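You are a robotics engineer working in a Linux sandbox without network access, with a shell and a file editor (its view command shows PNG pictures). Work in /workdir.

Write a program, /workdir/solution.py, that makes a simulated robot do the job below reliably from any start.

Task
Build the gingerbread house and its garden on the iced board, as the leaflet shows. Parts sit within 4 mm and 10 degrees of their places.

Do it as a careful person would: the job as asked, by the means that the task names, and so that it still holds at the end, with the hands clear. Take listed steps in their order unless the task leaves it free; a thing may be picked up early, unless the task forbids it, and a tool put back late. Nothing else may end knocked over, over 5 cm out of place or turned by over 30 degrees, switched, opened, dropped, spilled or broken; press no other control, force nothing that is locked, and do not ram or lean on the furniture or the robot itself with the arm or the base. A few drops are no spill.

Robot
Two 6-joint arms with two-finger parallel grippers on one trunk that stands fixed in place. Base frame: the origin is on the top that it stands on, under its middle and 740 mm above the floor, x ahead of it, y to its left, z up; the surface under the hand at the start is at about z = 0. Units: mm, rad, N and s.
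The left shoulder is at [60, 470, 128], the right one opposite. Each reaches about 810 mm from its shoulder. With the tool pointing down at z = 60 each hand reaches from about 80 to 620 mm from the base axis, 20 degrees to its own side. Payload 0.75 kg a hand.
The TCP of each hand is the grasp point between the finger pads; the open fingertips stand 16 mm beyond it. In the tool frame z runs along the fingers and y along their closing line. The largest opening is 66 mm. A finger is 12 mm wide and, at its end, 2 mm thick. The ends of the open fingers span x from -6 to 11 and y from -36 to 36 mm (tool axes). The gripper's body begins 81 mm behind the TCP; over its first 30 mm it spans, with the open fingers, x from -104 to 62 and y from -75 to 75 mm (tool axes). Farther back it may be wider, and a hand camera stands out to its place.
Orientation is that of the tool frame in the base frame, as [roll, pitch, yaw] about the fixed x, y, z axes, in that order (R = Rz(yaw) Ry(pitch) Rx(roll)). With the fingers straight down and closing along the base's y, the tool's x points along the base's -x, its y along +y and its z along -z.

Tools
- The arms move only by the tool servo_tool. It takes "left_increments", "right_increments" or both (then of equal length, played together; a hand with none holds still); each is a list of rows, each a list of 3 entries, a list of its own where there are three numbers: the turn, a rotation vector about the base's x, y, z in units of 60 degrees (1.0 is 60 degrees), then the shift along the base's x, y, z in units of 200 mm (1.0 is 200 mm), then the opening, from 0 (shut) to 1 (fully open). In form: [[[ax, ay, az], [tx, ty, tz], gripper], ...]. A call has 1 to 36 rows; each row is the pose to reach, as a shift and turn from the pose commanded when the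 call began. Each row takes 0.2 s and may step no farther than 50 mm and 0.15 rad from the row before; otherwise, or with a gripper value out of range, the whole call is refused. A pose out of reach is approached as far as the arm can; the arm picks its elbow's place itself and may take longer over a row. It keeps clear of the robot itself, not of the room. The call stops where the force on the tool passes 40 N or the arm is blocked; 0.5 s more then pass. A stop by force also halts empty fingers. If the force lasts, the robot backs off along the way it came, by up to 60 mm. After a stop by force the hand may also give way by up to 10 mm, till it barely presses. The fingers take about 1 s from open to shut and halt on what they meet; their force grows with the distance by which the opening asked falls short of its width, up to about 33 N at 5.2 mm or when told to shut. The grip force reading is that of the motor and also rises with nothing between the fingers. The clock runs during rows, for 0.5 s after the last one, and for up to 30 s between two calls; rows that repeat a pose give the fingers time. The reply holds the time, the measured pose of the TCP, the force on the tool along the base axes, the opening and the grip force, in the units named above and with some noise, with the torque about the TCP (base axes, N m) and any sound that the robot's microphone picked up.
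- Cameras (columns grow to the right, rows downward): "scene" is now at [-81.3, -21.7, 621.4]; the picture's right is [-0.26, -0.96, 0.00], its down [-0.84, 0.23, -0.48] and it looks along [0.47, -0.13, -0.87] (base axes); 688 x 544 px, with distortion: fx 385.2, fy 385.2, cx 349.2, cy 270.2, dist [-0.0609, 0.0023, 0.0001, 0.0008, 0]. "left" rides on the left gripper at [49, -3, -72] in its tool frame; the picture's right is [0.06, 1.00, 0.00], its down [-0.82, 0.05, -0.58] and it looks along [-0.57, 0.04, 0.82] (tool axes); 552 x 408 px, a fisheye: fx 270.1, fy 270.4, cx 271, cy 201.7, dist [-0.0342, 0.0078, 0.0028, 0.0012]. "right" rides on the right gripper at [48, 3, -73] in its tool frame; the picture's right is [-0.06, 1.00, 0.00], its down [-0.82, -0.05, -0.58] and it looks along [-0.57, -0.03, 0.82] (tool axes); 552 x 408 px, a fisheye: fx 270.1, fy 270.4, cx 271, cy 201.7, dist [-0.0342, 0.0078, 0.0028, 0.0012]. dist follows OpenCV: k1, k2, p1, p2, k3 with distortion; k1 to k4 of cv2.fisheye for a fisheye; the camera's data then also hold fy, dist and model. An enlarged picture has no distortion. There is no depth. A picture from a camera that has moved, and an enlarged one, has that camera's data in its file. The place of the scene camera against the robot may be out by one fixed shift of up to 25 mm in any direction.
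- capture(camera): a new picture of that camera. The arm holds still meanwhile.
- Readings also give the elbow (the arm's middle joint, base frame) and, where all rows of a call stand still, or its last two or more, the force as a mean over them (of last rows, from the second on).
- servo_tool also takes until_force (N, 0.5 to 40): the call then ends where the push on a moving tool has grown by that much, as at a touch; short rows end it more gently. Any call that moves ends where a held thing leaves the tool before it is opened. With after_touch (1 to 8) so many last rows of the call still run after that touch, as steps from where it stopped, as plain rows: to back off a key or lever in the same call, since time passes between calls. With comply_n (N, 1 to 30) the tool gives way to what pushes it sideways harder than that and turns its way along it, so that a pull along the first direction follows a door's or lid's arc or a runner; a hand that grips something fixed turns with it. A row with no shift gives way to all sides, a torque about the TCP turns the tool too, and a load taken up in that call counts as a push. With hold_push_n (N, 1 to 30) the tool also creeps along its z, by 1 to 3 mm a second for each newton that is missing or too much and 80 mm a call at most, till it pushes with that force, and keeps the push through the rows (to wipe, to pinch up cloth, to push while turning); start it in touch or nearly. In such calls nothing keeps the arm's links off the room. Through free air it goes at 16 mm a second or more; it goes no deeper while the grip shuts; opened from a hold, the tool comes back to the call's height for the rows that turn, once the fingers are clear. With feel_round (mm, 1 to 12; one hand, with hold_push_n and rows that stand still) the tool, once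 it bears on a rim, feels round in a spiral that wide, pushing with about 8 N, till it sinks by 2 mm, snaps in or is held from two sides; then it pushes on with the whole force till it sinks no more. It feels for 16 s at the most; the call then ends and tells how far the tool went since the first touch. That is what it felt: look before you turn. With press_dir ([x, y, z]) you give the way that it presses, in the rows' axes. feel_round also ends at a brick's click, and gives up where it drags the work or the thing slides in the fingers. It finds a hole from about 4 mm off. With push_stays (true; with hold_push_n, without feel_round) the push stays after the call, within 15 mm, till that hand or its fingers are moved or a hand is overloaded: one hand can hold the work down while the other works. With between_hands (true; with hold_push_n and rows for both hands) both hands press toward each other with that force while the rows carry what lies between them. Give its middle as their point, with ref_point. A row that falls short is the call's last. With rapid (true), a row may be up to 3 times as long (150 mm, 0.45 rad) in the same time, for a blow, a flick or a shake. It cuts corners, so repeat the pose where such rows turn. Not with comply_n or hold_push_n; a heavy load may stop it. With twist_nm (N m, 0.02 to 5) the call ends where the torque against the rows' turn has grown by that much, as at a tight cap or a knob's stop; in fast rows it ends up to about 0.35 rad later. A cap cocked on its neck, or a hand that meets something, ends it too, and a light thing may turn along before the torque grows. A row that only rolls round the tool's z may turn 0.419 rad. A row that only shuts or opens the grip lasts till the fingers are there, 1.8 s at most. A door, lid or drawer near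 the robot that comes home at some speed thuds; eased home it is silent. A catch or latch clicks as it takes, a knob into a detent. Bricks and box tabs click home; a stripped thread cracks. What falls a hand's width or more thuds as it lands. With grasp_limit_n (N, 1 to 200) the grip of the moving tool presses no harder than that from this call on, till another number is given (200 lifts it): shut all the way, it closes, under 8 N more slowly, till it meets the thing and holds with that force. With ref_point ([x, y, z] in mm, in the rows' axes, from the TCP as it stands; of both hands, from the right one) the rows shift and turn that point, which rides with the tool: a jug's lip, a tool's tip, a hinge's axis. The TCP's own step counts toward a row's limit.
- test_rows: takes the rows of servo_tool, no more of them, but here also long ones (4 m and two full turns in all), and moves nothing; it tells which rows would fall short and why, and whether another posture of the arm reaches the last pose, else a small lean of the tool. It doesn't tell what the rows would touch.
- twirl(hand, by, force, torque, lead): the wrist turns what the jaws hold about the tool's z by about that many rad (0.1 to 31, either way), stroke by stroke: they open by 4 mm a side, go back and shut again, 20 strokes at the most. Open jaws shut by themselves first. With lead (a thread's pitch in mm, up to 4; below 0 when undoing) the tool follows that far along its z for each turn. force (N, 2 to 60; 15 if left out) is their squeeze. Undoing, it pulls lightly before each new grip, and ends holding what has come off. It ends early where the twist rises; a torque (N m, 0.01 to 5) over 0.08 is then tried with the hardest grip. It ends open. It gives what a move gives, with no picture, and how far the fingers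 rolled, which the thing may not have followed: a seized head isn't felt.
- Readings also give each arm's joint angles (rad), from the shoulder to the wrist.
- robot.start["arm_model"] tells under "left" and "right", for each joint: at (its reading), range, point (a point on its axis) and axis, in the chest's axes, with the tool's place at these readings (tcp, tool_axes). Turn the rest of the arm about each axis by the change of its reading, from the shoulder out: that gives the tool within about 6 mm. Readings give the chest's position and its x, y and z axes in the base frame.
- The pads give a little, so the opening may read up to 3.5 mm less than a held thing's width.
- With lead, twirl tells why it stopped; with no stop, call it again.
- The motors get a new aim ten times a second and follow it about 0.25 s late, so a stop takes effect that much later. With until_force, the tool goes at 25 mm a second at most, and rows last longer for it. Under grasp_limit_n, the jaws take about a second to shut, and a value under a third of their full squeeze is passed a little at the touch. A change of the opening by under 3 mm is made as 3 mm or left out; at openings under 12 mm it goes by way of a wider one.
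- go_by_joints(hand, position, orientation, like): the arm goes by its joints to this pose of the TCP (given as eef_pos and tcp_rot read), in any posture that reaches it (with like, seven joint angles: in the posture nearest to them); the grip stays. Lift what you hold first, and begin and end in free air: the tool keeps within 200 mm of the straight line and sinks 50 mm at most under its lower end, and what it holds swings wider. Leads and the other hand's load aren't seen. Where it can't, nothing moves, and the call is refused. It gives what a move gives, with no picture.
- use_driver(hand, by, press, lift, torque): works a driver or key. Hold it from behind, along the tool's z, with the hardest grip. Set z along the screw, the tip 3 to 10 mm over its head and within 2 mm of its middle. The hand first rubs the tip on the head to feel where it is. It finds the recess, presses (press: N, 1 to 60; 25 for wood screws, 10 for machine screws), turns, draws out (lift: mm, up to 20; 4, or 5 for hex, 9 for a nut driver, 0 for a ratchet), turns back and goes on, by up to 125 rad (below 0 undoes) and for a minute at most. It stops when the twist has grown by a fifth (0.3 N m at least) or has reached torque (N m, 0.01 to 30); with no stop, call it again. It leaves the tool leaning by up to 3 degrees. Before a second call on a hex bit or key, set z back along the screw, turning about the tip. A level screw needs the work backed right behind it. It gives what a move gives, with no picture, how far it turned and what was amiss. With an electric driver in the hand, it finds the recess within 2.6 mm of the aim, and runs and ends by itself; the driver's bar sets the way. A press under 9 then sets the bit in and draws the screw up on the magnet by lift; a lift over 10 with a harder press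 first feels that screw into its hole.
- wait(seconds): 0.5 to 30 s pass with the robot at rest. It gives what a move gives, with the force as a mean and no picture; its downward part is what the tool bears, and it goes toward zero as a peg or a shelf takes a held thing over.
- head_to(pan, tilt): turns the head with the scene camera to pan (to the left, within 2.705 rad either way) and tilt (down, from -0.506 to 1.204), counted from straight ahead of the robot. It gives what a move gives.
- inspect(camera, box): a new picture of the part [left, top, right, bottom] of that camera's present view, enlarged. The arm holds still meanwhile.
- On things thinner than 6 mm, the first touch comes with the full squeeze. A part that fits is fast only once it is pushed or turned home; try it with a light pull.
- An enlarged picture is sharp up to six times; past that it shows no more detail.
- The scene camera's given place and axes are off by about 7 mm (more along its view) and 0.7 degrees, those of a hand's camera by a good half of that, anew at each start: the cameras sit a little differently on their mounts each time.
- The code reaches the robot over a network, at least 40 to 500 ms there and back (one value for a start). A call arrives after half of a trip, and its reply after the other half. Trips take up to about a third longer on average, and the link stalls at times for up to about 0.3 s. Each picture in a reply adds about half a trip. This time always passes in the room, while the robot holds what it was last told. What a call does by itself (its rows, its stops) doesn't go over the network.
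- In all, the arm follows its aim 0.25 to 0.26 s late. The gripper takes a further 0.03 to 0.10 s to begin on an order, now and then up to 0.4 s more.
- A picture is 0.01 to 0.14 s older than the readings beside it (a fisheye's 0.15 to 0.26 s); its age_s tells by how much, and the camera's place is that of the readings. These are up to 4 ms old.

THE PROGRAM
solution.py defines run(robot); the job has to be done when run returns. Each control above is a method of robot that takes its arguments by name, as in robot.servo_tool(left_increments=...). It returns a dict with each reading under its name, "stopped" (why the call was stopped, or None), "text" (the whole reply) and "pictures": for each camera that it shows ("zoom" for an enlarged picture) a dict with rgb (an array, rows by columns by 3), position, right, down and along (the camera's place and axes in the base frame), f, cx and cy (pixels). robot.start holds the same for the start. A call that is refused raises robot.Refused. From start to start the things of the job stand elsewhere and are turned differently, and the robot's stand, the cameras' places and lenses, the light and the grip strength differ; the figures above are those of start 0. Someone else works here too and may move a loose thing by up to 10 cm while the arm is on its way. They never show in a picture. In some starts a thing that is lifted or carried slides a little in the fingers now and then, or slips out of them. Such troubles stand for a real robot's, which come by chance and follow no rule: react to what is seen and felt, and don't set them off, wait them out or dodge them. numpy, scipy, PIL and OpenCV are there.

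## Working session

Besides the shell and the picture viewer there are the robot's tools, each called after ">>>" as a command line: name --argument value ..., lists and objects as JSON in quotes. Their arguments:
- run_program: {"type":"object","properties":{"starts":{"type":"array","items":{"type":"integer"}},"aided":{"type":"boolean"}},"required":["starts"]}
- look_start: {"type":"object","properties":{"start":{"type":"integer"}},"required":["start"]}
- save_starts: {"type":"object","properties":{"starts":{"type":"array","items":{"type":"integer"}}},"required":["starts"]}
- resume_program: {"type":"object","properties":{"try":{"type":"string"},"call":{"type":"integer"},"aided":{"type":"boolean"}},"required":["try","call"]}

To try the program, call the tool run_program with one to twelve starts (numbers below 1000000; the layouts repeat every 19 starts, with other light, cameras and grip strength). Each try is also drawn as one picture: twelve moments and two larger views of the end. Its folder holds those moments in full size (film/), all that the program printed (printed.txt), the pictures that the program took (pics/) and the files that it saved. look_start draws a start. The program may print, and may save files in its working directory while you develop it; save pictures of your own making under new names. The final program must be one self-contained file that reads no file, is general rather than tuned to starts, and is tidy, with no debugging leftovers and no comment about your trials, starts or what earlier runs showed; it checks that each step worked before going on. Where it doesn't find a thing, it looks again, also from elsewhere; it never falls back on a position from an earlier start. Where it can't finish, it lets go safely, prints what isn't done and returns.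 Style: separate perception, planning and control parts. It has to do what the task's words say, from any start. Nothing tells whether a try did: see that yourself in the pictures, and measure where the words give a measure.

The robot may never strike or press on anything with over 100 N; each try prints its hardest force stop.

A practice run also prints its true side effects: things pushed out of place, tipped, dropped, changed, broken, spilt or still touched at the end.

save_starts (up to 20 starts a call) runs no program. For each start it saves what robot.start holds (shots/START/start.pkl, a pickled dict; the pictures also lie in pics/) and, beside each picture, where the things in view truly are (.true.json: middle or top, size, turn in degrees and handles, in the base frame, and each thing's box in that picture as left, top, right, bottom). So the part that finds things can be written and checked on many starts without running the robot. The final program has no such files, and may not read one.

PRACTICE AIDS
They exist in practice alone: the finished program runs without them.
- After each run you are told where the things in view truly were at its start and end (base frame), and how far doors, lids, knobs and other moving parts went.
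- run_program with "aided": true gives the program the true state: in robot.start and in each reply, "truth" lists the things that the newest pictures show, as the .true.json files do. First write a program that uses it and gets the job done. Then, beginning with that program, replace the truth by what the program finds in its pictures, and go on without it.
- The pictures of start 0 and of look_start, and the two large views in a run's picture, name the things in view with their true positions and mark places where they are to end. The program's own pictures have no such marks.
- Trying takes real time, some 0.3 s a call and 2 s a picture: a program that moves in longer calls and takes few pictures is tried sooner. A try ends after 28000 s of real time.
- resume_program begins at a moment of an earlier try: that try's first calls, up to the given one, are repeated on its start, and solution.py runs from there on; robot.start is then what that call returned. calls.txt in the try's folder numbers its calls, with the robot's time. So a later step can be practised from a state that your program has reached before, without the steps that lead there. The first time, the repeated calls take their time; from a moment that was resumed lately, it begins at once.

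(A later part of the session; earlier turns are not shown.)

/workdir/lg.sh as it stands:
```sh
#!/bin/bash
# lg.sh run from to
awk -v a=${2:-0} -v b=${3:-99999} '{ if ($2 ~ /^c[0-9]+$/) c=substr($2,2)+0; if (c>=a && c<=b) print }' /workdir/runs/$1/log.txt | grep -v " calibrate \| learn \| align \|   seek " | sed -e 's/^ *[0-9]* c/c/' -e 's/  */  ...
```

```bash
cd /workdir; cat src/70_job.py
```

```text
# ======================================================================================================================
# The job
# ======================================================================================================================

def misplacement(part, goal):
    """How far a part is from a goal, as a share of what is accepted."""
    twists = np.array([between(pose, part.world) for pose in goal @ symmetries(part.name)])
    distance = np.linalg.norm(part.centre - apply(goal, part.shape.centre))
    angle = np.linalg.norm(twists[:, 3:5] if is_round(part.name) else twists[:, 3:], axis=1).min()
    return max(distance / 3.2, angle / (8 * DEG))


class Job:
    TRIES, HOVER = 10, 13.0

    def __init__(self, robot):
        self.robot, self.scene, self.seats = robot, Scene(), leaflet_seats()
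        self.arms = [Arm(robot, side) for side in ARM_SIDES]
        self.columns = [Thing("mast")] + [Thing("pedestal", shift(*arm.linkage.shoulder[:2])) for arm in self.arms]
        self.head, self.clutter = None, np.zeros(Heights.SIZE, np.float32)
        self.tries = dict.fromkeys((seat.label for seat in self.seats), 0)

    # Getting ready

    def wake(self):
        """Bring the arms out of the scene camera's way, find the things, and learn the arms' errors."""
        for arm in self.arms:
            rise = np.linspace(0, max(245 - arm.tool.pose[2, 3], 0), 3)
            with contextlib.suppress(Setback):
                arm.follow([arm.linkage.raised(arm.joints, rise), [arm.home]], BRISK)
            arm.eye = Eye(self.robot, arm.side, arm.hand)
            self.scene.grippers += [arm.hand, *arm.fingers]
        for pan, tilt in ((0, 1.05), (0, 1.15), (-0.3, 1.05), (0.3, 1.05), (0, 0.9)):
            if self.scene.board.lost:
                self.robot.head_to(pan=pan, tilt=tilt)
                self.head = Eye(self.robot, "scene")
                self.scene.search(self.head, [self.scene.board])
        if self.scene.board.lost:
            raise Setback("the board isn't to be seen")
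        self.scene.level(self.head)
        self.take_stock()
        for arm in self.arms:
            self.calibrate(arm)

    def calibrate(self, arm):
        """Learn where the hand's camera sits from the fingers, and the arm's errors from the board."""
        for _ in range(14):
            if len(arm.model.sightings) < 6:
                with contextlib.suppress(Setback):
                    self.travel(arm, self.planner(arm).vantage(arm, self.scene.board.centre))
                    if not arm.eye.settled:
                        self.align_eye(arm)
                    if not self.take_bearings(arm):
                        self.take_stock()
        self.take_stock()
        if len(arm.model.sightings) < 3:
            raise Setback(f"the {arm.side} hand's camera doesn't find the board")

    def take_bearings(self, arm):
        """Let the arm's model learn from a picture of the board. Tells whether the board was seen."""
        arm.rest()
        board, arm.tool.doubt = self.scene.board, spread(15, 4)
        fit = Fit([arm.tool], [(arm.eye.view(board.points), [board])], self.scene.bodies)
        spans = np.array([0, 0, 0, 9, 9, 6]) / (1 + len(arm.model.sightings) / 2)
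        seen = verdict(fit.scan(arm.eye.frame.world, spans).refine((20, 12, 8, 5, 3)), [board])
        if seen:
            fit.accept()
            arm.model.learn(arm.joints, arm.tool.pose, arm.tool.doubt)
        LOG("calibrate", arm.side, seen, fit.departure() / np.repeat([1, DEG], 3), fit=fit)
        arm.correct(np.eye(4))
        return seen

    def align_eye(self, arm):
        arm.eye.frame.doubt = spread(3.5, 0.8)
        for opening in (20, 42, FULL_OPENING):
            arm.open(opening)
            arm.rest()
            ends = box((-15, 15), np.multiply(SIDES, opening / 2 + 18), (-22, 22), BLACK)[0]
            fit = Fit([arm.eye.frame], [(arm.eye.view(apply(arm.tool.pose, ends)), arm.fingers)], arm.fingers)
            if verdict(fit.seek(arm.eye.frame.world, (9, 9, 8, 0, 0, 0)), arm.fingers):
                fit.accept()
                arm.eye.settled = True
            else:
                fit.undo()
            LOG("align", arm.side, fit.departure() / np.repeat([1, DEG], 3), fit=fit)

    # Looking and moving

    def take_stock(self):
        """With the arms out of the way, check the known things, search for lost ones and map what else is about."""
        for arm in sorted(self.arms, key=self.check_cargo) * 3:
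            if np.abs(arm.joints - arm.home).max() > 0.05:
                with contextlib.suppress(Setback):
                    self.travel(arm, arm.home)
            self.check_cargo(arm)
        view = self.head.view()
        self.scene.review(self.head, view)
        self.clutter = Heights.of_clutter(Novelty(view, self.scene.bodies), self.columns)

    def check_cargo(self, arm):
        if arm.cargo and arm.width < 0.4 * arm.grasp.widths:
            self.scene.lose(arm.cargo)
            arm.cargo = None
        return arm.cargo is not None

    def hunt(self, name):
        """Search for the lost parts of a name, standing or fallen: with the scene camera, then with the hands' own."""
        parts, board = [part for part in self.scene.things if part.name == name and part.lost], self.scene.board
        around = apply(board.world, [(0, 160, 0), (-210, 110, 0), (210, 110, 0), (0, -60, 0)])
        targets = [part.source[:3, 3] for part in parts if part.source is not None] + list(around)
        self.scene.search(self.head, parts, fallen=True)
        for target in targets:
            arm = min(self.arms, key=lambda arm: np.linalg.norm(arm.linkage.shoulder - target))
            if all(part.lost for part in parts):
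                with contextlib.suppress(Setback):
                    self.travel(arm, self.planner(arm).vantage(arm, target, (0.1, 0.3)))
                    arm.rest()
                    arm.correct(np.eye(4))
                    for fallen in (False, True):
                        self.scene.search(arm.eye, parts, fallen)
                self.take_stock()

    def planner(self, arm=None, without=None, planned=()):
        """A planner among the planned and known things but one; for one arm's moves, the other hand is among them."""
        bodies = [*self.columns, *planned, *(self.scene.bodies if arm else self.scene.known)]
        bodies = [body for body in bodies if body is not without and not (arm and body.rides_on(arm.tool))]
        return Planner(Heights(self.clutter, bodies), self.arms)

    def travel(self, arm, joints, descend=True):
        if joints is None:
            raise Setback("the place is out of reach")
        cargo = apply(arm.cargo.pose, skin(arm.cargo.name)) if arm.cargo else np.zeros((0, 3))
        legs = self.planner(arm).route(arm, arm.joints, joints, arm.opening or arm.width, cargo)
        if legs is None and joints is arm.home:
            legs = [arm.linkage.raised(arm.joints, np.arange(0.0, 181, 20)), [joints]]
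        if legs is None:
            arm.mishaps.append(joints)
            raise Setback("there is no free way")
        arm.follow(legs[:None if descend else 2], STEADY if arm.cargo else BRISK)

    def sight(self, arm, focus, eyes):
        """Pictures of some points, with the tool's pose and doubt as the arm's model gives them."""
        arm.rest()
        arm.correct(np.eye(4))
        arm.tool.doubt = arm.model.doubt(arm.joints) + spread(0.6, 0.15)
        return [eye.view(surroundings(focus, 18)) for eye in eyes]

    def sight_both(self, arm, focus):
        return self.sight(arm, focus, (arm.eye, self.head))

    def sight_board(self, arm, focus):
        """Pictures of some points by the board, from which the poses of the board and the tool are corrected."""
        board, views = self.scene.board, self.sight_both(arm, focus)
        board.doubt_rest(1)
        fit = Fit([board, arm.tool], [(view, [board]) for view in views], self.scene.bodies).refine()
        LOG("  board", fit.departure()[:6] / np.repeat([1, DEG], 3), arm=arm, fit=fit)
        if verdict(fit, [board]) is False:
            fit.undo()
            raise Setback("the board isn't where it was")
        fit.accept()
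        return views

    def locate(self, arm, part, views, leans=(0,)):
        """Correct the poses of a part and of the tool from pictures. Gives the verdict on the part."""
        LOG("shot", self, arm, part, views)
        held = part.parent in [other.tool for other in self.arms]
        if held:
            carry = carry_twist(shift(*-PAD) @ part.pose)
            part.doubt = carry @ spread((1, 0.4, 1), 1 if part.name in BISCUITS else 2) @ carry.T
        else:
            part.doubt_rest(2)
        sights = [(view, [part] + arm.fingers * (view.mount is None)) for view in views]
        fit = Fit([part, arm.tool], sights, self.scene.bodies)
        fit.seek(part.parent.pose @ shift(*PAD), (16, 0, 16, 0, 12, 0), leans) if held else fit.refine()
        verdicts = [verdict(fit, [part], view) for view in views]
        seen = any(verdicts) or (False if False in verdicts else None)
        LOG("locate", part.name, seen, fit.departure()[:6] / np.repeat([1, DEG], 3), arm=arm, fit=fit, part=part)
        fit.accept() if seen else fit.undo()
        arm.trust_look()
        return seen

    # Handling a part

    def take(self, arm, part, grasp, way):
        """Grip a part, coming from the side to which the way points."""
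        arm.opening = opening = min(grasp.widths + 2 * FINGER_GAP, FULL_OPENING)
        self.travel(arm, arm.joints_for(shift(*way) @ part.world @ grasp.poses))
        if self.locate(arm, part, self.sight(arm, part.points, [arm.eye])) is False:
            arm.mishaps.append(arm.joints)
            if part.showing is None and part.parent is None:
                self.scene.lose(part)
            raise Setback(f"the {part.name} isn't where it was")
        tool = part.world @ grasp.poses
        arm.glide([shift(*way) @ tool, tool], SLOW)
        arm.settle(tool, shift(*PAD), (1.8, 1.3, 1.8))
        if np.linalg.norm(arm.miss(tool, shift(*PAD))[:3]) < 3.5:
            arm.shut(squeeze(part.name))
        LOG("gripped", part.name, arm.width, grasp.widths, arm.miss(tool, shift(*PAD)) / np.repeat([1, DEG], 3))
        if abs(arm.width - grasp.widths + 0.5) > 2.5 + 0.05 * grasp.widths:
            arm.mishaps.append(arm.joints)
            arm.open(opening)
            arm.glide([shift(*way) @ arm.tool.pose], SLOW)
            raise Setback(f"the fingers missed the {part.name}")
        slide = arm.miss(tool, shift(*PAD)) * (1, 0, 1, 0, 1, 0)
        part.parent, part.pose = arm.tool, inverse(grasp.poses @ shift(*PAD) @ from_twist(slide) @ shift(*-PAD))
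        arm.cargo, arm.grasp = part, grasp

    def release(self, arm, way):
        arm.cargo = None
        arm.open(arm.grasp.widths + 2 * FINGER_GAP)
        arm.glide([shift(*way) @ arm.tool.pose], SLOW)

    def look_at_cargo(self, arm, goal, sight, leans=(0,)):
        """Find how the cargo sits in the fingers. Tells whether it has slid since the last look."""
        part, before = arm.cargo, arm.cargo.pose
        if not self.check_cargo(arm):
            raise Setback(f"the {part.name} slipped out")
        views = sight(arm, np.r_[part.points, apply(goal, part.shape.points)])
        arm.tool.doubt = arm.tool.doubt + spread(0.015 * np.linalg.norm((goal - part.world)[:3, 3]), 0)
        if self.locate(arm, part, views, leans) is False:
            raise Setback(f"the {part.name} isn't seen in the fingers")
        return np.abs(between(before, part.pose) / np.repeat([1, DEG], 3)).max() > 3

    def display(self, arm):
        """Show the cargo to the scene camera, in case it has slid far."""
        self.travel(arm, self.planner(arm).display(arm, self.head))
        self.look_at_cargo(arm, arm.cargo.world, self.sight_both, (0, -22, 22, -44, 44))

    def set_down(self, arm, goal, aside, parent):
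        """Carry the cargo over its goal, line it up by sight, lower it and let go."""
        part, way, sight = arm.cargo, way_out(goal), self.sight_board if parent else self.sight_both
        place = Frame(goal)
        place.attach(parent)

        def tool(height, offset=0):
            return shift(*height * way + offset) @ place.world @ inverse(part.pose)

        for descend in (False, True):
            self.travel(arm, arm.joints_for(tool(self.HOVER, aside)), descend)
            slid = self.look_at_cargo(arm, place.world, sight)
            if slid and (part.name in BISCUITS or np.isinf(self.planner(arm).costs(arm, place.world[None], arm.held))):
                raise Setback(f"the {part.name} has slid in the fingers")
        arm.settle(tool(self.HOVER), part.pose, (1.2, 1.0, 3))
        for height in (4.5, 0.6):
            if np.abs(arm.miss(tool(height), part.pose)[:2]).max() < 3:
                arm.glide([tool(height)], GENTLE, touching=True)
            miss = arm.miss(tool(height), part.pose)
            LOG("lowered", part.name, miss / np.repeat([1, DEG], 3))
            if miss[2] > 3.5:
                arm.mishaps.append(arm.joints)
                arm.glide([tool(self.HOVER)], SLOW)
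                raise Setback(f"the {part.name} didn't go home")
        part.parent, part.pose, part.showing = parent, place.pose, np.inf
        self.release(arm, arm.grasp.lifts * way)
        if self.locate(arm, part, sight(arm, part.points)) is False:
            raise Setback(f"the {part.name} didn't stay")
        LOG("placed", part.name, between(place.world, part.world) / np.repeat([1, DEG], 3))

    def hand_over(self, plan):
        giver, part = plan.arm, plan.arm.cargo
        self.travel(giver, giver.joints_for(plan.goal @ inverse(part.pose)))
        self.look_at_cargo(giver, plan.goal, self.sight_both)
        self.take(plan.taker, part, plan.taking, -60 * (part.world @ plan.taking.poses)[:3, 2])
        self.release(giver, -60 * giver.tool.pose[:3, 2])

    def carry_out(self, part, plan, aside=np.zeros(3)):
        if not plan.arm:
            raise Setback(f"the {part.name} can't be brought there")
        arm, board = plan.arm, self.scene.board
        LOG("plan", part.name, arm.side, plan.kind, plan.cost, to_twist(plan.grasp.poses), plan.grasp.lifts)
        if not arm.cargo:
            part.source = part.world
            self.scene.confirm(self.head, part)
            if part.lost:
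                raise Setback(f"the {part.name} has moved")
            way = way_out(part.world)
            self.take(arm, part, plan.grasp, plan.grasp.lifts * way)
            arm.glide([shift(*20 * way) @ arm.tool.pose], SLOW)
        if plan.kind == "hand":
            self.hand_over(plan)
        else:
            self.set_down(arm, plan.goal, board.pose[:3, :3] @ aside, board if plan.kind == "seat" else None)

    def holds(self, part, planner):
        """The ways in which each arm holds a part or could take it."""
        return {arm: arm.held for arm in self.arms if arm.cargo is part} or planner.holds(part)

    def cargo(self):
        return [arm.cargo for arm in self.arms if arm.cargo]

    def attempt(self, label, action, *arguments):
        """Try an action, after a look at whatever is still in a hand, and take stock."""
        LOG("step", label, job=self)
        try:
            for arm in self.arms:
                if arm.cargo:
                    self.display(arm)
            action(*arguments)
        except Setback as setback:
            print(f"{label}: {setback}")
        self.take_stock()

    def stow(self, part, planned=()):
        """Put a part out of the way: a biscuit back where it came from, and else on a free place."""
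        holds, planner = self.holds(part, self.planner(without=part)), self.planner(without=part, planned=planned)
        goals = part.source @ symmetries(part.name) if part.name in BISCUITS else planner.free_poses(part.name)
        plan = planner.direct(holds, goals, "top")
        if not plan.arm and part in self.cargo():
            plan = planner.direct(holds, planner.free_poses(part.name, TOOL_DOWN @ part.pose), "top")
        self.carry_out(part, plan)

    # Bringing the board within reach

    def preview(self, distance):
        """The board, this far forward, with the tall parts on it."""
        board = Thing("board", self.scene.board.pose @ shift(y=distance))
        return [board] + [Thing(seat.name, seat.pose, board) for seat in self.seats if not is_low(seat.name)]

    def awkwardness(self, distance):
        """The greatest cost of reaching a low seat beside the house, with the board this far forward."""
        planned = self.preview(distance)
        planner = Planner(Heights(self.clutter, self.columns + planned), self.arms)
        return max(planner.direct({arm: grasps_of(seat.name) for arm in self.arms},
                                  planned[0].pose @ seat.pose @ symmetries(seat.name)[:2], "seat").cost
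                   for seat in self.seats if is_low(seat.name))

    def advance(self):
        """How far the board has to go forward, short of racks and clutter, for all of its seats to be in reach."""
        best = self.awkwardness(0), 0
        if best[0] > 2.5:
            racks = Heights(self.clutter, [thing for thing in self.scene.known if thing.name in RACK_LOADS])
            for distance in range(20, 181, 20):
                lead = apply(self.scene.board.pose, [(x, 115 + distance, 0) for x in np.linspace(-132, 132, 45)])
                if best[0] < 0.9 or not racks.is_bare(lead, 1).all():
                    break
                best = min(best, (self.awkwardness(distance), distance))
        return best[1]

    def make_way(self, distance):
        """Clear a part out of the board's way or, with none left there, push the board."""
        def is_ahead(part):
            across, along, _ = apply(inverse(self.scene.board.pose), part.points).T
            return ((np.abs(across) < 140) & (along > 0) & (along < distance + 160)).any()

        ahead = self.cargo() or [part for part in self.scene.known if part.name in LOOSE_PARTS and is_ahead(part)]
        if ahead:
            self.stow(ahead[0], self.preview(distance) + self.preview(distance + 60)[:1])
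        else:
            self.push_board(distance)

    def push_board(self, distance):
        """Slide the board along its length with the open fingertips."""
        board, handles, lead = self.scene.board, board_handles(distance > 0), np.sign(distance) * 5
        goal, bare = board.pose @ shift(y=distance), Planner(Heights(self.clutter, self.columns), self.arms)
        plan = self.planner().direct({arm: handles._replace(costs=bare.costs(arm, goal[None], handles)[0])
                                      for arm in self.arms}, board.pose[None], "push")
        if not plan.arm:
            raise Setback("the board can't be pushed")
        arm, handle, rise = plan.arm, plan.grasp.poses, shift(z=plan.grasp.lifts)
        arm.opening = plan.grasp.widths + 2 * FINGER_GAP
        self.travel(arm, arm.joints_for(rise @ board.pose @ handle))
        self.sight_board(arm, apply(board.pose @ handle, [(0, -50, 16), (0, 50, 16)]))
        arm.trust_look()
        arm.glide([rise @ board.pose @ handle, board.pose @ handle], SLOW)
        arm.settle(board.pose @ handle, shift(*PAD), (2, 2, 1.5))
        arm.glide([goal @ shift(y=lead) @ handle, goal @ handle], 2 * GENTLE, touching=True)
        arm.glide([rise @ goal @ handle], SLOW)
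        LOG("slide", distance)
        board.pose, board.showing = goal, np.inf

    # The leaflet's steps

    def goal_of(self, seat):
        return self.scene.board.world @ seat.pose

    def filler(self, seat, slack=1):
        """The part that sits in a seat, if one does."""
        return next((part for part in self.scene.known if part.name == seat.name and part not in self.cargo()
                     and misplacement(part, self.goal_of(seat)) < slack), None)

    def next_seat(self):
        """The first empty seat, or the first for the part in a hand. A part that won't sit any better is let be."""
        names = [part.name for part in self.cargo()]
        return next((seat for seat in self.seats if seat.name in (names or [seat.name])
                     and not self.filler(seat, 1 if self.tries[seat.label] < 4 else 2)), None)

    def spare_parts(self, seat):
        """The parts that could fill a seat. One that is in a hand or in the seat's way is the only choice."""
        seated = [self.filler(other, 2) for other in self.seats if other is not seat]
        parts = [part for part in self.scene.known if part.name == seat.name and part not in seated]
        place = apply(self.goal_of(seat), SHAPES[seat.name].centre)
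        return self.cargo() or [part for part in parts if np.linalg.norm(part.centre - place) < 18] or parts

    def fill(self, seat):
        """Bring a part to a seat, or a stage nearer to it."""
        if self.scene.board.lost:
            raise Setback("the board isn't to be seen")
        if not self.spare_parts(seat):
            self.hunt(seat.name)
        options = []
        for part in self.spare_parts(seat):
            planner = self.planner(without=part)
            options.append((part, planner.plan(seat.name, self.holds(part, planner), self.goal_of(seat))))
        if not options:
            raise Setback(f"no {seat.name} is to be seen")
        self.carry_out(*min(options, key=lambda option: option[1].cost), seat.aside)

    def build(self):
        """Fill the seats in their order, until all are filled or one has had all of its tries."""
        while (seat := self.next_seat()) and self.tries[seat.label] < self.TRIES:
            self.tries[seat.label] += 1
            self.attempt(seat.label, self.fill, seat)

    def check_work(self):
        """Look closely at all that is on the board."""
        for thing in self.scene.group(self.scene.board):
            thing.showing = np.inf
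        self.take_stock()

    def let_go(self):
        """Put down whatever is still in a hand."""
        for _ in range(3):
            for part in self.cargo():
                self.attempt(part.name, self.stow, part)

    def do(self):
        self.wake()
        for _ in range(self.TRIES):
            if not self.scene.board.lost and (distance := self.advance()):
                self.attempt("board", self.make_way, distance)
            else:
                break
        self.build()
        self.check_work()
        self.build()
        self.let_go()

    def report(self):
        missing = [seat.label for seat in self.seats if not self.filler(seat)]
        print("Not done: " + ", ".join(missing) if missing else "The house and its garden are built.")


def run(robot):
    job = Job(robot)
    try:
        job.do()
    except Setback as setback:
        print(f"Can't begin: {setback}")
    job.report()
```

```bash
cd /workdir; cat dev/devlog.py; cat runs/019_start29/printed.txt; grep -n "step chimney" runs/019_start29/log.txt | head -3; cat show.py
```

```text
import time as _time, pickle as _pickle, os as _os, traceback as _tb
np.set_printoptions(suppress=True, linewidth=220, precision=1)
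_S = dict(n=0, t0=_time.time(), robot=None, steps=0)
def _fmt(a):
    if isinstance(a, (float, np.floating)): return '%.2f' % a
    return str(a)
def _w(line):
    with open('log.txt', 'a') as f: f.write(line + '\n')
def _draw(fit, view):
    im = np.ascontiguousarray(view.rgb[:, :, ::-1].astype(np.uint8))
    for o, found, w in fit.matches:
        if o.view is view:
            px = view.project(apply(o.body.world, o.points))[0]; e = misfit(o, found, [])[0] - fit.swellings.get(o[:2], 0)
            for p, ee, ww in zip(px, e, w):
                c = (0, 255, 0) if ww > 0 and abs(ee) < max(1.5, 0.6 * view.f / view.project(o.body.centre)[1]) else (0, 160, 255) if ww > 0 else (255, 0, 255)
                cv2.circle(im, (int(p[0] * 8), int(p[1] * 8)), 8, c, -1, cv2.LINE_AA, 3)
    return cv2.resize(im, (int(im.shape[1] * 544 / im.shape[0]), 544))
def _true(part):
    T = _S['robot'].truth; job = _S.get('job')
    b = [t for t in T if 'board' in t['name']]; c = [t for t in T if t['name'].endswith(part.name) or part.name + ' ' in t['name']]
    if b and job: _S['off'] = np.r_[np.array(b[0]['centre'])[:2] - job.scene.board.centre[:2], 0]
    if not c or 'off' not in _S: return ''
    t = min(c, key=lambda t: np.linalg.norm(np.array(t['centre']) - part.centre - _S['off']))
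    e = (part.centre + _S['off'] - t['centre']) @ part.world[:3, :3]
    return ' ERR %s tilt %.0f/%s' % (e.round(1), np.degrees(np.arccos(min(part.world[2, 2], 1))), t['tilt'])
def LOG(tag, *a, fit=None, arm=None, job=None, part=None):
    R = _S['robot']
    if tag == 'move':
        with open('moves.pkl', 'ab') as f: _pickle.dump((R.n, *a), f)
        return
    if tag == 'shot':
        _os.makedirs('shots', exist_ok=True)
        with open('shots/%03d.pkl' % (_S['n'] + 1), 'wb') as f: _P(f).dump((*a, R.truth))
        return
    line = '%4d c%d %s ' % (_time.time() - _S['t0'], R.n, tag) + ' '.join(map(_fmt, a))
    if arm is not None: line += ' corr ' + str(between(arm.model.tool(arm.joints), arm.tool.pose) / np.repeat([1, DEG], 3))
    if fit is not None:
        _S['n'] += 1
        line += ' #%d ' % _S['n'] + ' | '.join(' '.join('%d/%d' % fit.support(t, v) for t in ts[:4]) for v, ts in fit.sights)
        _os.makedirs('fits', exist_ok=True)
        cv2.imwrite('fits/%03d.jpg' % _S['n'], np.hstack([_draw(fit, v) for v, _ in fit.sights]), [1, 85])
    if part is not None and R.truth: line += _true(part)
    if job is not None:
        _S['job'] = job
        _S['steps'] += 1
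        _os.makedirs('state', exist_ok=True)
        with open('state/%d.pkl' % R.n, 'wb') as f: _P(f).dump(job)
        if _S['steps'] > DEV.get('steps', 999): _w(line); raise _Done
    _w(line)
class _Done(Exception): pass
class _P(_pickle.Pickler):
    def persistent_id(s, o):
        if o is _S['robot']: return 'robot'
        if isinstance(o, Shape): return next(k for k, v in SHAPES.items() if v is o)
        if isinstance(o, type) and globals().get(o.__name__) is o: return 'class ' + o.__name__
        if o is cv2: return 'cv2'
        if o is cv2.fisheye: return 'fisheye'
    def reducer_override(s, o):
        if isinstance(o, View): return View, (dict(f=o.f, cx=o.middle[0], cy=o.middle[1], rgb=o.rgb.astype(np.uint8)), o.camera, o.cast, o.mount)
        if isinstance(o, np.ndarray) and o.shape == tuple(Heights.SIZE) and o.dtype == np.float32: return np.asarray, (o.astype(np.int16), np.dtype('float32'))
        return NotImplemented
_vi = View.__init__
def _vi2(s, p, c, cast, m=None): _vi(s, p, c, cast, m); s.cast = cast
View.__init__ = _vi2
class _U(_pickle.Unpickler):
    def persistent_load(s, k):
        if k.startswith('class '): return globals()[k[6:]]
        return {'robot': _S['robot'], 'cv2': cv2, 'fisheye': cv2.fisheye}.get(k) or SHAPES[k]
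class _Robot:
    def __init__(s, r): s.r = r; s.n = DEV.get('call', 0); s.start = r.start; s.Refused = r.Refused; s.spent = 0; s.truth = {}
    def __getattr__(s, name):
        def call(**k):
            t = _time.time()
            try: r = getattr(s.r, name)(**k)
            finally: s.n += 1; s.spent += _time.time() - t
            extra = [l for l in r['text'].split('\n') if not l.startswith(('left', 'right', 'time_s', 'chest', 'head pan')) and name in ('servo_tool', 'go_by_joints') and l.strip()]
            if r.get('stopped') or extra: _w('     c%d !! %s %s' % (s.n, r.get('stopped'), ' / '.join(extra)[:300]))
            if 'truth' in r:
                s.truth = r['truth']
                with open('truth.pkl', 'ab') as f: _pickle.dump((s.n, r['truth']), f)
            return r
        return call
_run, _print = run, print
def print(*a): _w('     PRINT ' + ' '.join(map(str, a))); _print(*a)
def run(robot):
    R = _S['robot'] = _Robot(robot)
    try:
        if 'resume' in DEV:
            job = _U(open('/workdir/runs/%s/state/%d.pkl' % (DEV['resume'], DEV['call']), 'rb')).load()
            DEV.get('then', lambda job: print(job.build()))(job)
        else: DEV.get('run', _run)(R)
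    except _Done: pass
    except Exception: _w(_tb.format_exc()); raise
    finally: print('real %.0f s, robot calls %.0f s, cpu %.0f s' % (_time.time() - _S['t0'], R.spent, _time.process_time()))
chimney: the board isn't where it was
chimney: the board isn't where it was
chimney: the board isn't where it was
chimney: the board isn't where it was
chimney: the board isn't where it was
chimney: the board isn't where it was
chimney: the board isn't where it was
chimney: the board isn't where it was
chimney: the board isn't where it was
chimney: the board isn't where it was
Not done: chimney, left tree, right tree, snowman, man, left red gumdrop, right red gumdrop, left yellow gumdrop, right yellow gumdrop, left green gumdrop, right green gumdrop, left fence, right fence
real 1054 s, robot calls 934 s, cpu 94 s
170: 618 c239 step chimney
182: 662 c256 step chimney
188: 694 c266 step chimney
import sys,glob,cv2,numpy as np
d=glob.glob('/workdir/runs/'+sys.argv[1]+'*')[0] if '_' not in sys.argv[1] else '/workdir/runs/'+sys.argv[1]
sc=float(sys.argv[2]); ims=[]
for n in sys.argv[3:]:
    im=cv2.imread(f'{d}/fits/{int(n):03d}.jpg'); im=cv2.resize(im,None,fx=sc,fy=sc,interpolation=cv2.INTER_AREA)
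    cv2.putText(im,n,(4,18),0,.6,(0,255,255),2); ims.append(im)
rows=[[]]
for im in ims:
    if sum(i.shape[1] for i in rows[-1])+im.shape[1]>1560 and rows[-1]: rows.append([])
    rows[-1].append(im)
rows=[np.hstack(r) for r in rows]; W=max(r.shape[1] for r in rows)
cv2.imwrite('/workdir/v/a.png',np.vstack([np.pad(r,((0,0),(0,W-r.shape[1]),(0,0))) for r in rows]))
```

```bash
cd /workdir; ./lg.sh 019_start29 225 275 220
```

```text
c228 board [0.1 -0.5 -0. -0. 0. -0.] corr [0. 0.3 0.1 0. 0. -0.] #81 348/378 | 195/246
c228 locate roof True [-0.4 -0.2 -0.3 0.5 0.4 -0.4] corr [1. -0.3 0.3 -0.1 -0.2 0.1] #82 157/237 | 599/652 10/12 51/51 ERR [-0.8 -0.8 -0.2] tilt 40/40
c229 settle right [-1. 0.4 -1.2 0.2 -0.1 -0.1]
c230 lowered roof [-0.8 0.7 -0.4 0.2 -0. -0.]
c231 lowered roof [0.1 -0.4 -0. 0.1 -0.1 -0.]
c236 board [-0. 0.1 -0.1 -0. 0. 0.] corr [0. 0.2 -0.1 0. -0.1 -0.] #83 422/442 | 215/292
c236 locate roof True [-0.7 -0.1 0.6 -0.4 0.1 -0.2] corr [0.3 0.1 -0.1 0. -0.2 -0.] #84 451/518 | 740/761 15/21 55/59 ERR [-0.1 -0.1 -0.1] tilt 40/40
c236 placed roof [-0.7 -0.1 0.6 -0.4 0.1 -0.2]
c238 agreement roof 0.83 inf
c239 confirm roof True [-0.1 -0.2 -0.1 -0. -0. -0.] #85 741/770
c239 step chimney
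c239 plan chimney left seat 0.49 [6.1 -0. 39.9 -3. -0. 1.1] 30
c240 confirm chimney True [0.1 0.1 -0. -0. -0. -0.] #86 151/153
c243 locate chimney True [0.4 -0.3 0. -0. -0. -0.2] corr [0.3 -0.3 0.6 0.1 -0.1 -0.1] #87 162/175 ERR [-3.5 0.1 0.] tilt 0/0
c244 settle left [-0.5 0.7 -1.3 -0.4 -0.2 0.]
c245 gripped chimney 22.00 23.80 [0. 0.1 -0.6 -0.3 -0.1 -0.]
c250 board [0.1 -0.5 -0. 0. 0. -0.] corr [-0.2 -0. 0. 0.1 -0.1 -0.] #88 154/163 | 14/145
c250 locate chimney True [-0.6 0.1 -0.7 0.7 -0.1 0.8] corr [0. -1. -0.2 0. -0.2 0.1] #89 120/130 | 90/116 71/74 28/29 ERR [0.1 1.2 0.4] tilt 1/0
c254 board [-0.1 0.4 0. 0. 0. 0.] corr [-0.2 0.1 -0. -0. -0.1 -0.] #90 5/5 | 75/204
 PRINT chimney: the board isn't where it was
c256 step chimney
c260 locate chimney True [-1.8 0.1 -2.8 0. 2. -0.9] corr [0.8 -0.3 0.4 0.1 0.2 0.2] #91 105/110 | 46/65 78/79 52/52 ERR [-1.3 0.6 -0.2] tilt 46/45
c260 plan chimney left seat 0.47 [7.3 0.3 44.2 3. -0. -1.] 30
c264 board [-0.1 0.1 -0. 0. 0. -0.] corr [-0.2 -0.2 -0.1 0.1 -0.1 -0.1] #92 26/32 | 41/168
 PRINT chimney: the board isn't where it was
c266 step chimney
c270 locate chimney True [0.2 0.1 0. 0.2 -0.1 -0.4] corr [0.9 -0.3 0.3 -0. 0.3 0.1] #93 96/113 | 42/62 122/122 44/44 ERR [-1.5 0.9 -0.7] tilt 46/45
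c270 plan chimney left seat 0.47 [7.3 0.4 44.1 3. 0. -1.] 30
c274 board [-0.1 0. -0. -0. 0. -0.] corr [-0.3 -0.2 -0.1 0.1 -0.1 -0.1] #94 20/22 | 27/157
 PRINT chimney: the board isn't where it was
```

```bash
cd /workdir; python show.py 019_start29 0.55 88 89 90 92
```

```text
(no output)
```

View /workdir/v/a.png

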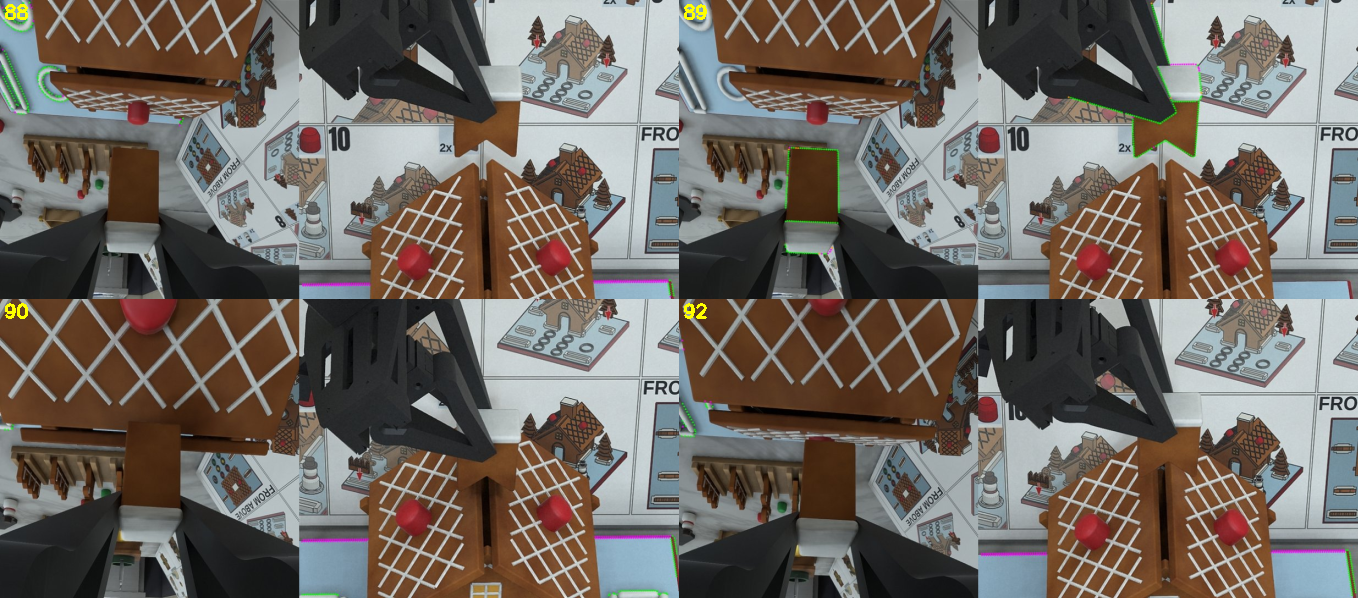

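```bash
cd /workdir; ./lg.sh 019_start37 120 175 200; python show.py 019_start37 0.55 56 58 59 61
```

```text
c120 examine chimney [545. 266.] 0.97 0.97 #52 116/120
c120 step left wall
c120 plan wall left seat 0.03 [-5.2 -0. 45.3 3.1 0. 0.3] 40
c121 confirm wall True [0.2 -0.1 0. -0.1 -0. -0.1] #53 150/156
c124 locate wall True [-0.1 -0.4 0.1 0.5 0. 0.1] corr [-0.1 -0. 0.6 -0. 0. 0.] #54 129/138 ERR [0.2 -2.6 -1.1] tilt 0/0
c125 settle left [1. -0.9 0.1 -0.2 -0.1 0.5]
c126 gripped wall 6.00 6.80 [1. -0.6 1.7 -0.1 0. 0.3]
c132 board [0. 0.2 -0. -0. -0. -0.] corr [-0.3 -0.4 0.2 0.1 -0. -0.] #55 338/352 | 632/639
c132 locate wall True [0.4 -0.2 -0.9 -0.2 0.6 0.] corr [-2.2 0. 1.3 0.1 -0. -0.] #56 108/125 | 13/13 0/0 1/1 ERR [-3.3 0.8 3.5] tilt 1/1
c136 board [0.1 0. 0. 0. -0. 0.] corr [0.3 -0.3 0.2 0.2 -0. -0.] #57 244/268 | 510/537
c136 locate wall True [0.2 0. -0.1 0. -0.3 0.] corr [0.3 -0.3 0.2 0.2 -0. -0.] #58 105/121 | 0/0 0/0 0/0 ERR [-1.8 0.7 4.9] tilt 0/2
c137 settle left [-0. 0.9 -1.2 0.2 -0.2 -0.]
c138 lowered wall [0.8 1.1 1.5 0.1 0. 0.1]
c139 lowered wall [1.3 0.4 5.6 -0.2 -0.1 0.4]
 PRINT left wall: the wall didn't go home
c143 step left wall
c147 locate wall True [1.7 0. -14. 0.1 -0.4 0.] corr [-0. 0.8 0.6 -0.1 0.1 -0.1] #59 67/70 | 232/269 81/88 39/41 ERR [0. -1. -1.2] tilt 46/46
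c147 plan wall left seat 1.49 [-6.1 0.1 58.8 -3.1 0. -0.3] 40
c151 board [-0.1 -0.1 -0.1 -0. -0. -0.] corr [-0.4 -0.5 0.3 0.1 -0. -0.] #60 327/353 | 640/698
c151 locate wall True [0.7 0. -0.1 -0. 0. -0.] corr [-0.5 -0.2 0.4 0.1 -0. -0.] #61 119/131 | 23/26 0/0 0/0 ERR [-2. 0.2 1.] tilt 1/1
c155 board [0.1 0.2 0. 0. 0. 0.] corr [0.1 -0.1 0.1 0.1 -0. 0.] #62 294/317 | 535/583
c155 locate wall True [1. 0. -1.3 0. -0.4 -0.] corr [0. -0.1 0.2 0.1 -0. 0.] #63 122/124 | 6/8 0/0 0/0 ERR [-0.4 1. -0.2] tilt 0/2
c157 settle left [1.7 -1. 1.7 -0.2 -0.3 -0.2]
c158 lowered wall [-0.9 0.8 -2.6 0.2 0. 0.2]
c159 lowered wall [0.4 0.7 0.3 0.1 -0.2 0.2]
c164 board [-0. -0. 0. -0. -0. -0.] corr [-0.1 -0.2 0.3 0.1 -0.1 -0.] #64 366/462 | 566/628
c164 locate wall True [-0.3 0.8 0.1 0.1 -0. 0.1] corr [-0.1 -0.2 0.4 0.2 -0.1 -0.] #65 169/169 | 45/53 0/0 2/2 ERR [-0.5 0.5 -1.1] tilt 0/0
c164 placed wall [-0.3 0.8 0.1 0.1 -0. 0.1]
c166 agreement wall 0.74 inf
c167 confirm wall True [0.5 0.2 0.1 0. 0. 0.2] #66 66/70
c167 step right wall
c167 plan wall left seat 1.18 [-32.7 -0. 53. 3. 0. 1.1] 30
c168 confirm wall True [0.1 0.2 0. -0.3 -0.1 -0.2] #67 154/168
c171 locate wall True [0.2 -0.2 0.1 1.3 0. 0.] corr [-0.4 0.1 0.4 -0. -0. -0.] #68 133/175 ERR [-0.2 -2.6 -1.] tilt 1/0
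c172 settle left [0. -0.8 -0.6 0.1 0.3 0.3]
c173 gripped wall 5.60 6.80 [0. -0.6 0.6 0. 0.2 -0.1]
```

View /workdir/v/a.png

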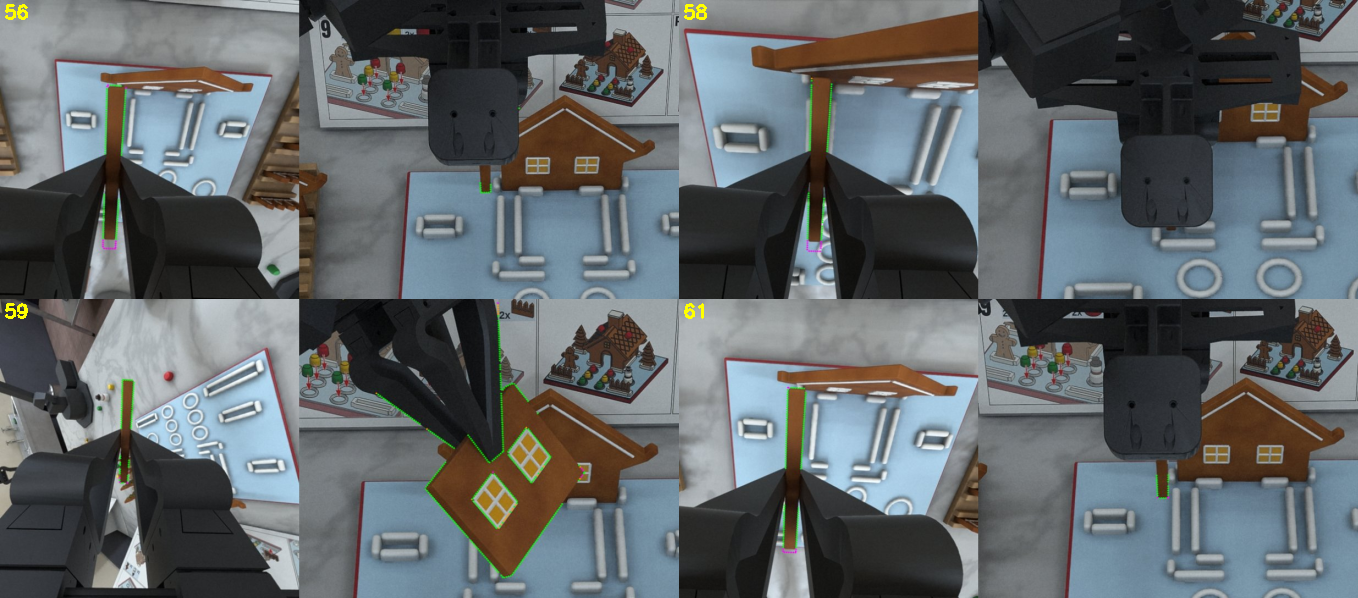

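```bash
cd /workdir; ls runs | tr '\n' ' '; echo; grep -H "left the tool\|slipped\|slid" runs/*/log.txt | grep -v "slide " | cut -c1-170; for r in runs/019_*; do echo $r $(grep -v "^real" $r/printed.txt | tr '\n' ';' | cut -c1-200); done; df -h /workdir | tail -1
```

```text
002_start2 003_start2 004_start2 005_start2 006_start2 007_start14 007_start4 008_start14 009_start0 009_start1 009_start2 009_start3 009_start4 009_start5 009_start6 009_start7 009_start8 009_start9 010_start10 010_start11 010_start12 010_start13 010_start14 010_start15 010_start16 010_start17 010_start18 011_start2 012_start4 013_start0 013_start4 013_start7 014_start0 014_start1 014_start4 014_start7 015_start1 016_start4 017_start0 017_start1 017_start4 017_start7 018_start0 018_start1 018_start10 018_start4 018_start5 018_start7 019_start20 019_start21 019_start22 019_start24 019_start25 019_start27 019_start28 019_start29 019_start33 019_start37 
runs/014_start4/log.txt:     PRINT left roof: the roof slipped out
runs/014_start4/log.txt:     PRINT left roof: the roof slipped out
runs/014_start7/log.txt:     c121 !! stopped in row 11 (left hand): the held thing left the tool; the commanded pose is now the measured one heard: thud / stopped in row 
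runs/014_start7/log.txt:<run_path>.Setback: the left arm was stopped: stopped in row 11 (left hand): the held thing left the tool; the commanded pose is now the measured 
runs/018_start7/log.txt:     PRINT chimney: the chimney has slid in the fingers
runs/018_start7/log.txt:     PRINT man: the man has slid in the fingers
runs/019_start33/log.txt:     c226 !! stopped in row 9 (left hand): the held thing left the tool; the commanded pose is now the measured one stopped in row 9 (left hand):
runs/019_start33/log.txt:     PRINT right roof: the left arm was stopped: stopped in row 9 (left hand): the held thing left the tool; the commanded pose is now the measur
runs/019_start20 man: the man didn't go home;The house and its garden are built.;
runs/019_start21 board: the snowman isn't where it was;The house and its garden are built.;
runs/019_start22 right roof: the roof isn't where it was;The house and its garden are built.;
runs/019_start24 left roof: the roof isn't where it was;The house and its garden are built.;
runs/019_start25 The house and its garden are built.;
runs/019_start27 right yellow gumdrop: the yellow gumdrop isn't where it was;The house and its garden are built.;
runs/019_start28 chimney: the chimney didn't go home;The house and its garden are built.;
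runs/019_start29 chimney: the board isn't where it was;chimney: the board isn't where it was;chimney: the board isn't where it was;chimney: the board isn't where it was;chimney: the board isn't where it was;chimney: t
runs/019_start33 right roof: the left arm was stopped: stopped in row 9 (left hand): the held thing left the tool; the commanded pose is now the measured one;left tree: the tree didn't go home;The house and its garden
runs/019_start37 left wall: the wall didn't go home;left roof: the roof didn't stay;door gable: no door gable is to be seen;door gable: no door gable is to be seen;door gable: no door gable is to be seen;door gable: n
/dev/vda        252G  8.8G   73G  11% /
```

```bash
cd /workdir; cat dev/rp.py; cat dev/ed.py; cat dev/sim.py; grep -h "seek" runs/019_start37/log.txt | sed -n 1,200p | awk '$2=="c132"||$2=="c136"||$2=="c151"||$2=="c155"'
```

```text
"""replay locate on saved shots: python dev/rp.py mode run[:n,n] ..."""
import sys, glob, os, types, pickle
src=''.join(open(f).read() for f in sorted(glob.glob('/workdir/src/[0-9]*.py')))+open('/workdir/dev/devlog.py').read()
M=types.ModuleType('solution'); sys.modules['solution']=M; M.DEV={}
exec(compile(src,'solution','exec'),M.__dict__); globals().update({k:v for k,v in M.__dict__.items() if not k.startswith('__') and k!='print'})
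last={}
def LOG(tag,*a,fit=None,**k):
    last[tag.strip()]=(a,fit)
M.LOG=LOG
class R: truth=[]
M._S['robot']=R
def load(f):
    job,arm,part,views,truth=M._U(open(f,'rb')).load(); R.truth=truth; M._S['job']=job
    return job,arm,part,views
def shots(specs):
    for s in specs:
        run,_,ns=s.partition(':')
        for d in sorted(glob.glob('/workdir/runs/'+run)):
            for f in ([f'{d}/shots/{int(n):03d}.pkl' for n in ns.split(',')] if ns else sorted(glob.glob(d+'/shots/*.pkl'))):
                yield os.path.basename(d).replace('start','')+':'+f[-7:-4],f
def mont(ims,sc=0.75):
    ims=[cv2.resize(im,None,fx=sc,fy=sc,interpolation=cv2.INTER_AREA) for im in ims]; rows=[[]]
    for im in ims:
        if sum(i.shape[1] for i in rows[-1])+im.shape[1]>1560 and rows[-1]: rows.append([])
        rows[-1].append(im)
    rows=[np.hstack(r) for r in rows]; W=max(r.shape[1] for r in rows)
    cv2.imwrite('/workdir/v/a.png',np.vstack([np.pad(r,((0,0),(0,W-r.shape[1]),(0,0))) for r in rows]))
def pic(fit,name):
    im=np.hstack([M._draw(fit,v) for v,_ in fit.sights]); cv2.putText(im,name,(4,22),0,.8,(0,255,255),2); return im
U=np.repeat([1,DEG],3)
if __name__=='__main__':
    mode=sys.argv[1]; ims=[]; shares=[]
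    for name,f in shots(sys.argv[2:]):
        job,arm,part,views=load(f); held=part.parent in [a.tool for a in job.arms]; p0=part.pose.copy()
        seen=job.locate(arm,part,views); fit=last['locate'][1]
        sup=[fit.support(part,v) for v in views]; dep=last['locate'][0][2]
        shares.append([m/max(s,1) if s>=20 else np.nan for m,s in sup]+[np.nan]*(2-len(sup)))
        odd=seen is not True or np.abs(dep[:3]).max()>2.2 or np.nanmin(shares[-1])<0.65
        if mode!='odd' or odd: print(name,part.name,'held' if held else 'rest',seen,dep,last.pop('seek',[['']])[0][0],' '.join('%d/%d'%s for s in sup),M._true(part))
        if mode=='pic': ims.append(pic(fit,name))
    print('n',len(shares),'quantiles',np.nanpercentile(shares,[2,10,50],axis=0).T.round(2).tolist())
    if ims: mont(ims)
def sub(f,a,b,n=1):
    f='/workdir/'+f; s=open(f).read(); assert s.count(a)>=1,(f,a); assert n==0 or s.count(a)==n,(f,a,s.count(a)); open(f,'w').write(s.replace(a,b))
def cut(f,a,b,new):
    f='/workdir/'+f; s=open(f).read(); i=s.index(a); j=s.index(b,i) if b else len(s); open(f,'w').write(s[:i]+new+s[j:])
H,SH,KI,VI,SE,PL,EY,CO,JO=('src/%s.py'%n for n in '00_head 10_shapes 20_kinematics 30_vision 35_search 40_planning 55_eye 60_control 70_job'.split())
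"""Kinematic run of Job on the surveyed layouts: python sim.py [-v] [dx=..] layout[:errset] ..."""
from rp import *
import time
def errsets():
    f='/tmp/errs.pkl'
    if not os.path.exists(f):
        out=[]
        for d in sorted(glob.glob('/workdir/runs/0[12]*/state')):
            s=sorted(glob.glob(d+'/*.pkl'))
            try: job=M._U(open(s[0],'rb')).load()
            except Exception as e: continue
            e=[a.model.errors for a in job.arms]
            if len(e[0])==18 and not any(np.abs(e[0]-o[0])[:6].max()<0.01 for o in out): out.append(e)
        pickle.dump(out,open(f,'wb'))
    return pickle.load(open(f,'rb'))
class FA(Arm):
    def read(s,reply): s.joints=s.home.copy(); s.width=66.; s.correct(np.eye(4))
    def anchor(s): pass
    def rest(s): pass
    def sync(s):
        s.correct(s.correction)
        for side,f in zip(SIDES,s.fingers): f.pose=shift(y=side*s.width/2)
    def follow(s,legs,pace,touching=False):
        s.joints=np.array(legs[-1][-1]); s.width=s.opening or s.width; s.sync()
    def open(s,o): s.width=s.opening=min(o,66); s.sync()
    def shut(s,f): s.width=s.opening-2*FINGER_GAP-.5 if s.opening<66 else 57; s.opening=0; s.sync()
M.Arm=FA
class FJ(Job):
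    def take_stock(s):
        for arm in sorted(s.arms,key=s.check_cargo)*3:
            if np.abs(arm.joints-arm.home).max()>.05:
                try: s.travel(arm,arm.home)
                except Setback: pass
    def sight(s,*a): return []
    def sight_board(s,*a): return []
    def locate(s,*a,**k): return True
    def wake(s): pass
class Sc(Scene):
    def confirm(s,*a,**k): pass
    def search(s,*a,**k): pass
class RB: start={}
def make(n,k,dx=0):
    import parked
    things,cl=pickle.load(open(f'/tmp/scene{n}.pkl','rb')); cl=cl.astype(np.float32)
    for t in parked.parked(n)['start']['truth']:
        nm,T=parked.truthpose(t)
        if nm in LOOSE_PARTS and not any(a==nm and np.linalg.norm(b[:2,3]-T[:2,3])<20 for a,b in things):
            things.append((nm,T)); cl[np.linalg.norm(Heights.PLACES-T[:2,3],axis=2)<60]=0
    job=FJ(RB); job.scene=Sc()
    for nm,T in things:
        t=next(t for t in job.scene.things if t.name==nm and t.lost); t.lost=False
        if t.parent is None: t.pose=T
    job.scene.board.pose=shift(dx)@job.scene.board.pose
    class N:
        def clutter(s,p): return cl.copy()
    job.clutter=Heights.of_clutter(N(),job.columns)
    E=errsets()
    for i,a in enumerate(job.arms):
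        job.scene.grippers+=[a.hand,*a.fingers]
        a.eye=types.SimpleNamespace(frame=Frame(shift(49,0,-72)@turn(y=-.61)@turn(z=np.pi/2),parent=a.hand))
        if k: a.model.errors=E[(k-1)%len(E)][i].copy(); a.model.errors[12:14]=0
        a.sync(); a.tool.doubt=np.eye(6)
    job.head=types.SimpleNamespace(frame=Frame(shift(-78,-20,621)))
    return job
if __name__=='__main__':
    dx=0
    for spec in sys.argv[1:]:
        if spec.startswith('dx='): dx=float(spec[3:]); continue
        n,_,k=spec.partition(':'); job=make(int(n),int(k or 0),dx); out=[]; t0=time.time()
        ab=lambda l:''.join(w[0] for w in l.split())
        def log(tag,*a,**kw):
            if tag=='plan' and (a[2]!='seat' or a[3]>1.8): out.append('%s:%s%s%.1f'%(ab(a[0]),a[1][0].upper(),a[2][0] if a[2]!='seat' else '',a[3]))
            if tag=='slide': out.append('slide%.0f'%a)
        M.LOG=log; M.print=lambda s: out.append('['+ab(s.split(':')[0])+' '+s.split(':')[1][-12:]+']')
        job.do(); miss=[s for s in job.seats if not job.filler(s)]
        o=[x for i,x in enumerate(out) if i==0 or x!=out[i-1]]
        print(spec,'x%.0f'%job.scene.board.pose[0,3],'%.0fs'%(time.time()-t0),' '.join(o),'MISSING %d'%len(miss) if miss else '',flush=True)
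 369 c132     seek [122, 121]
 380 c136     seek [105, 97]
 444 c151     seek [142, 138]
 456 c155     seek [128, 115]
```

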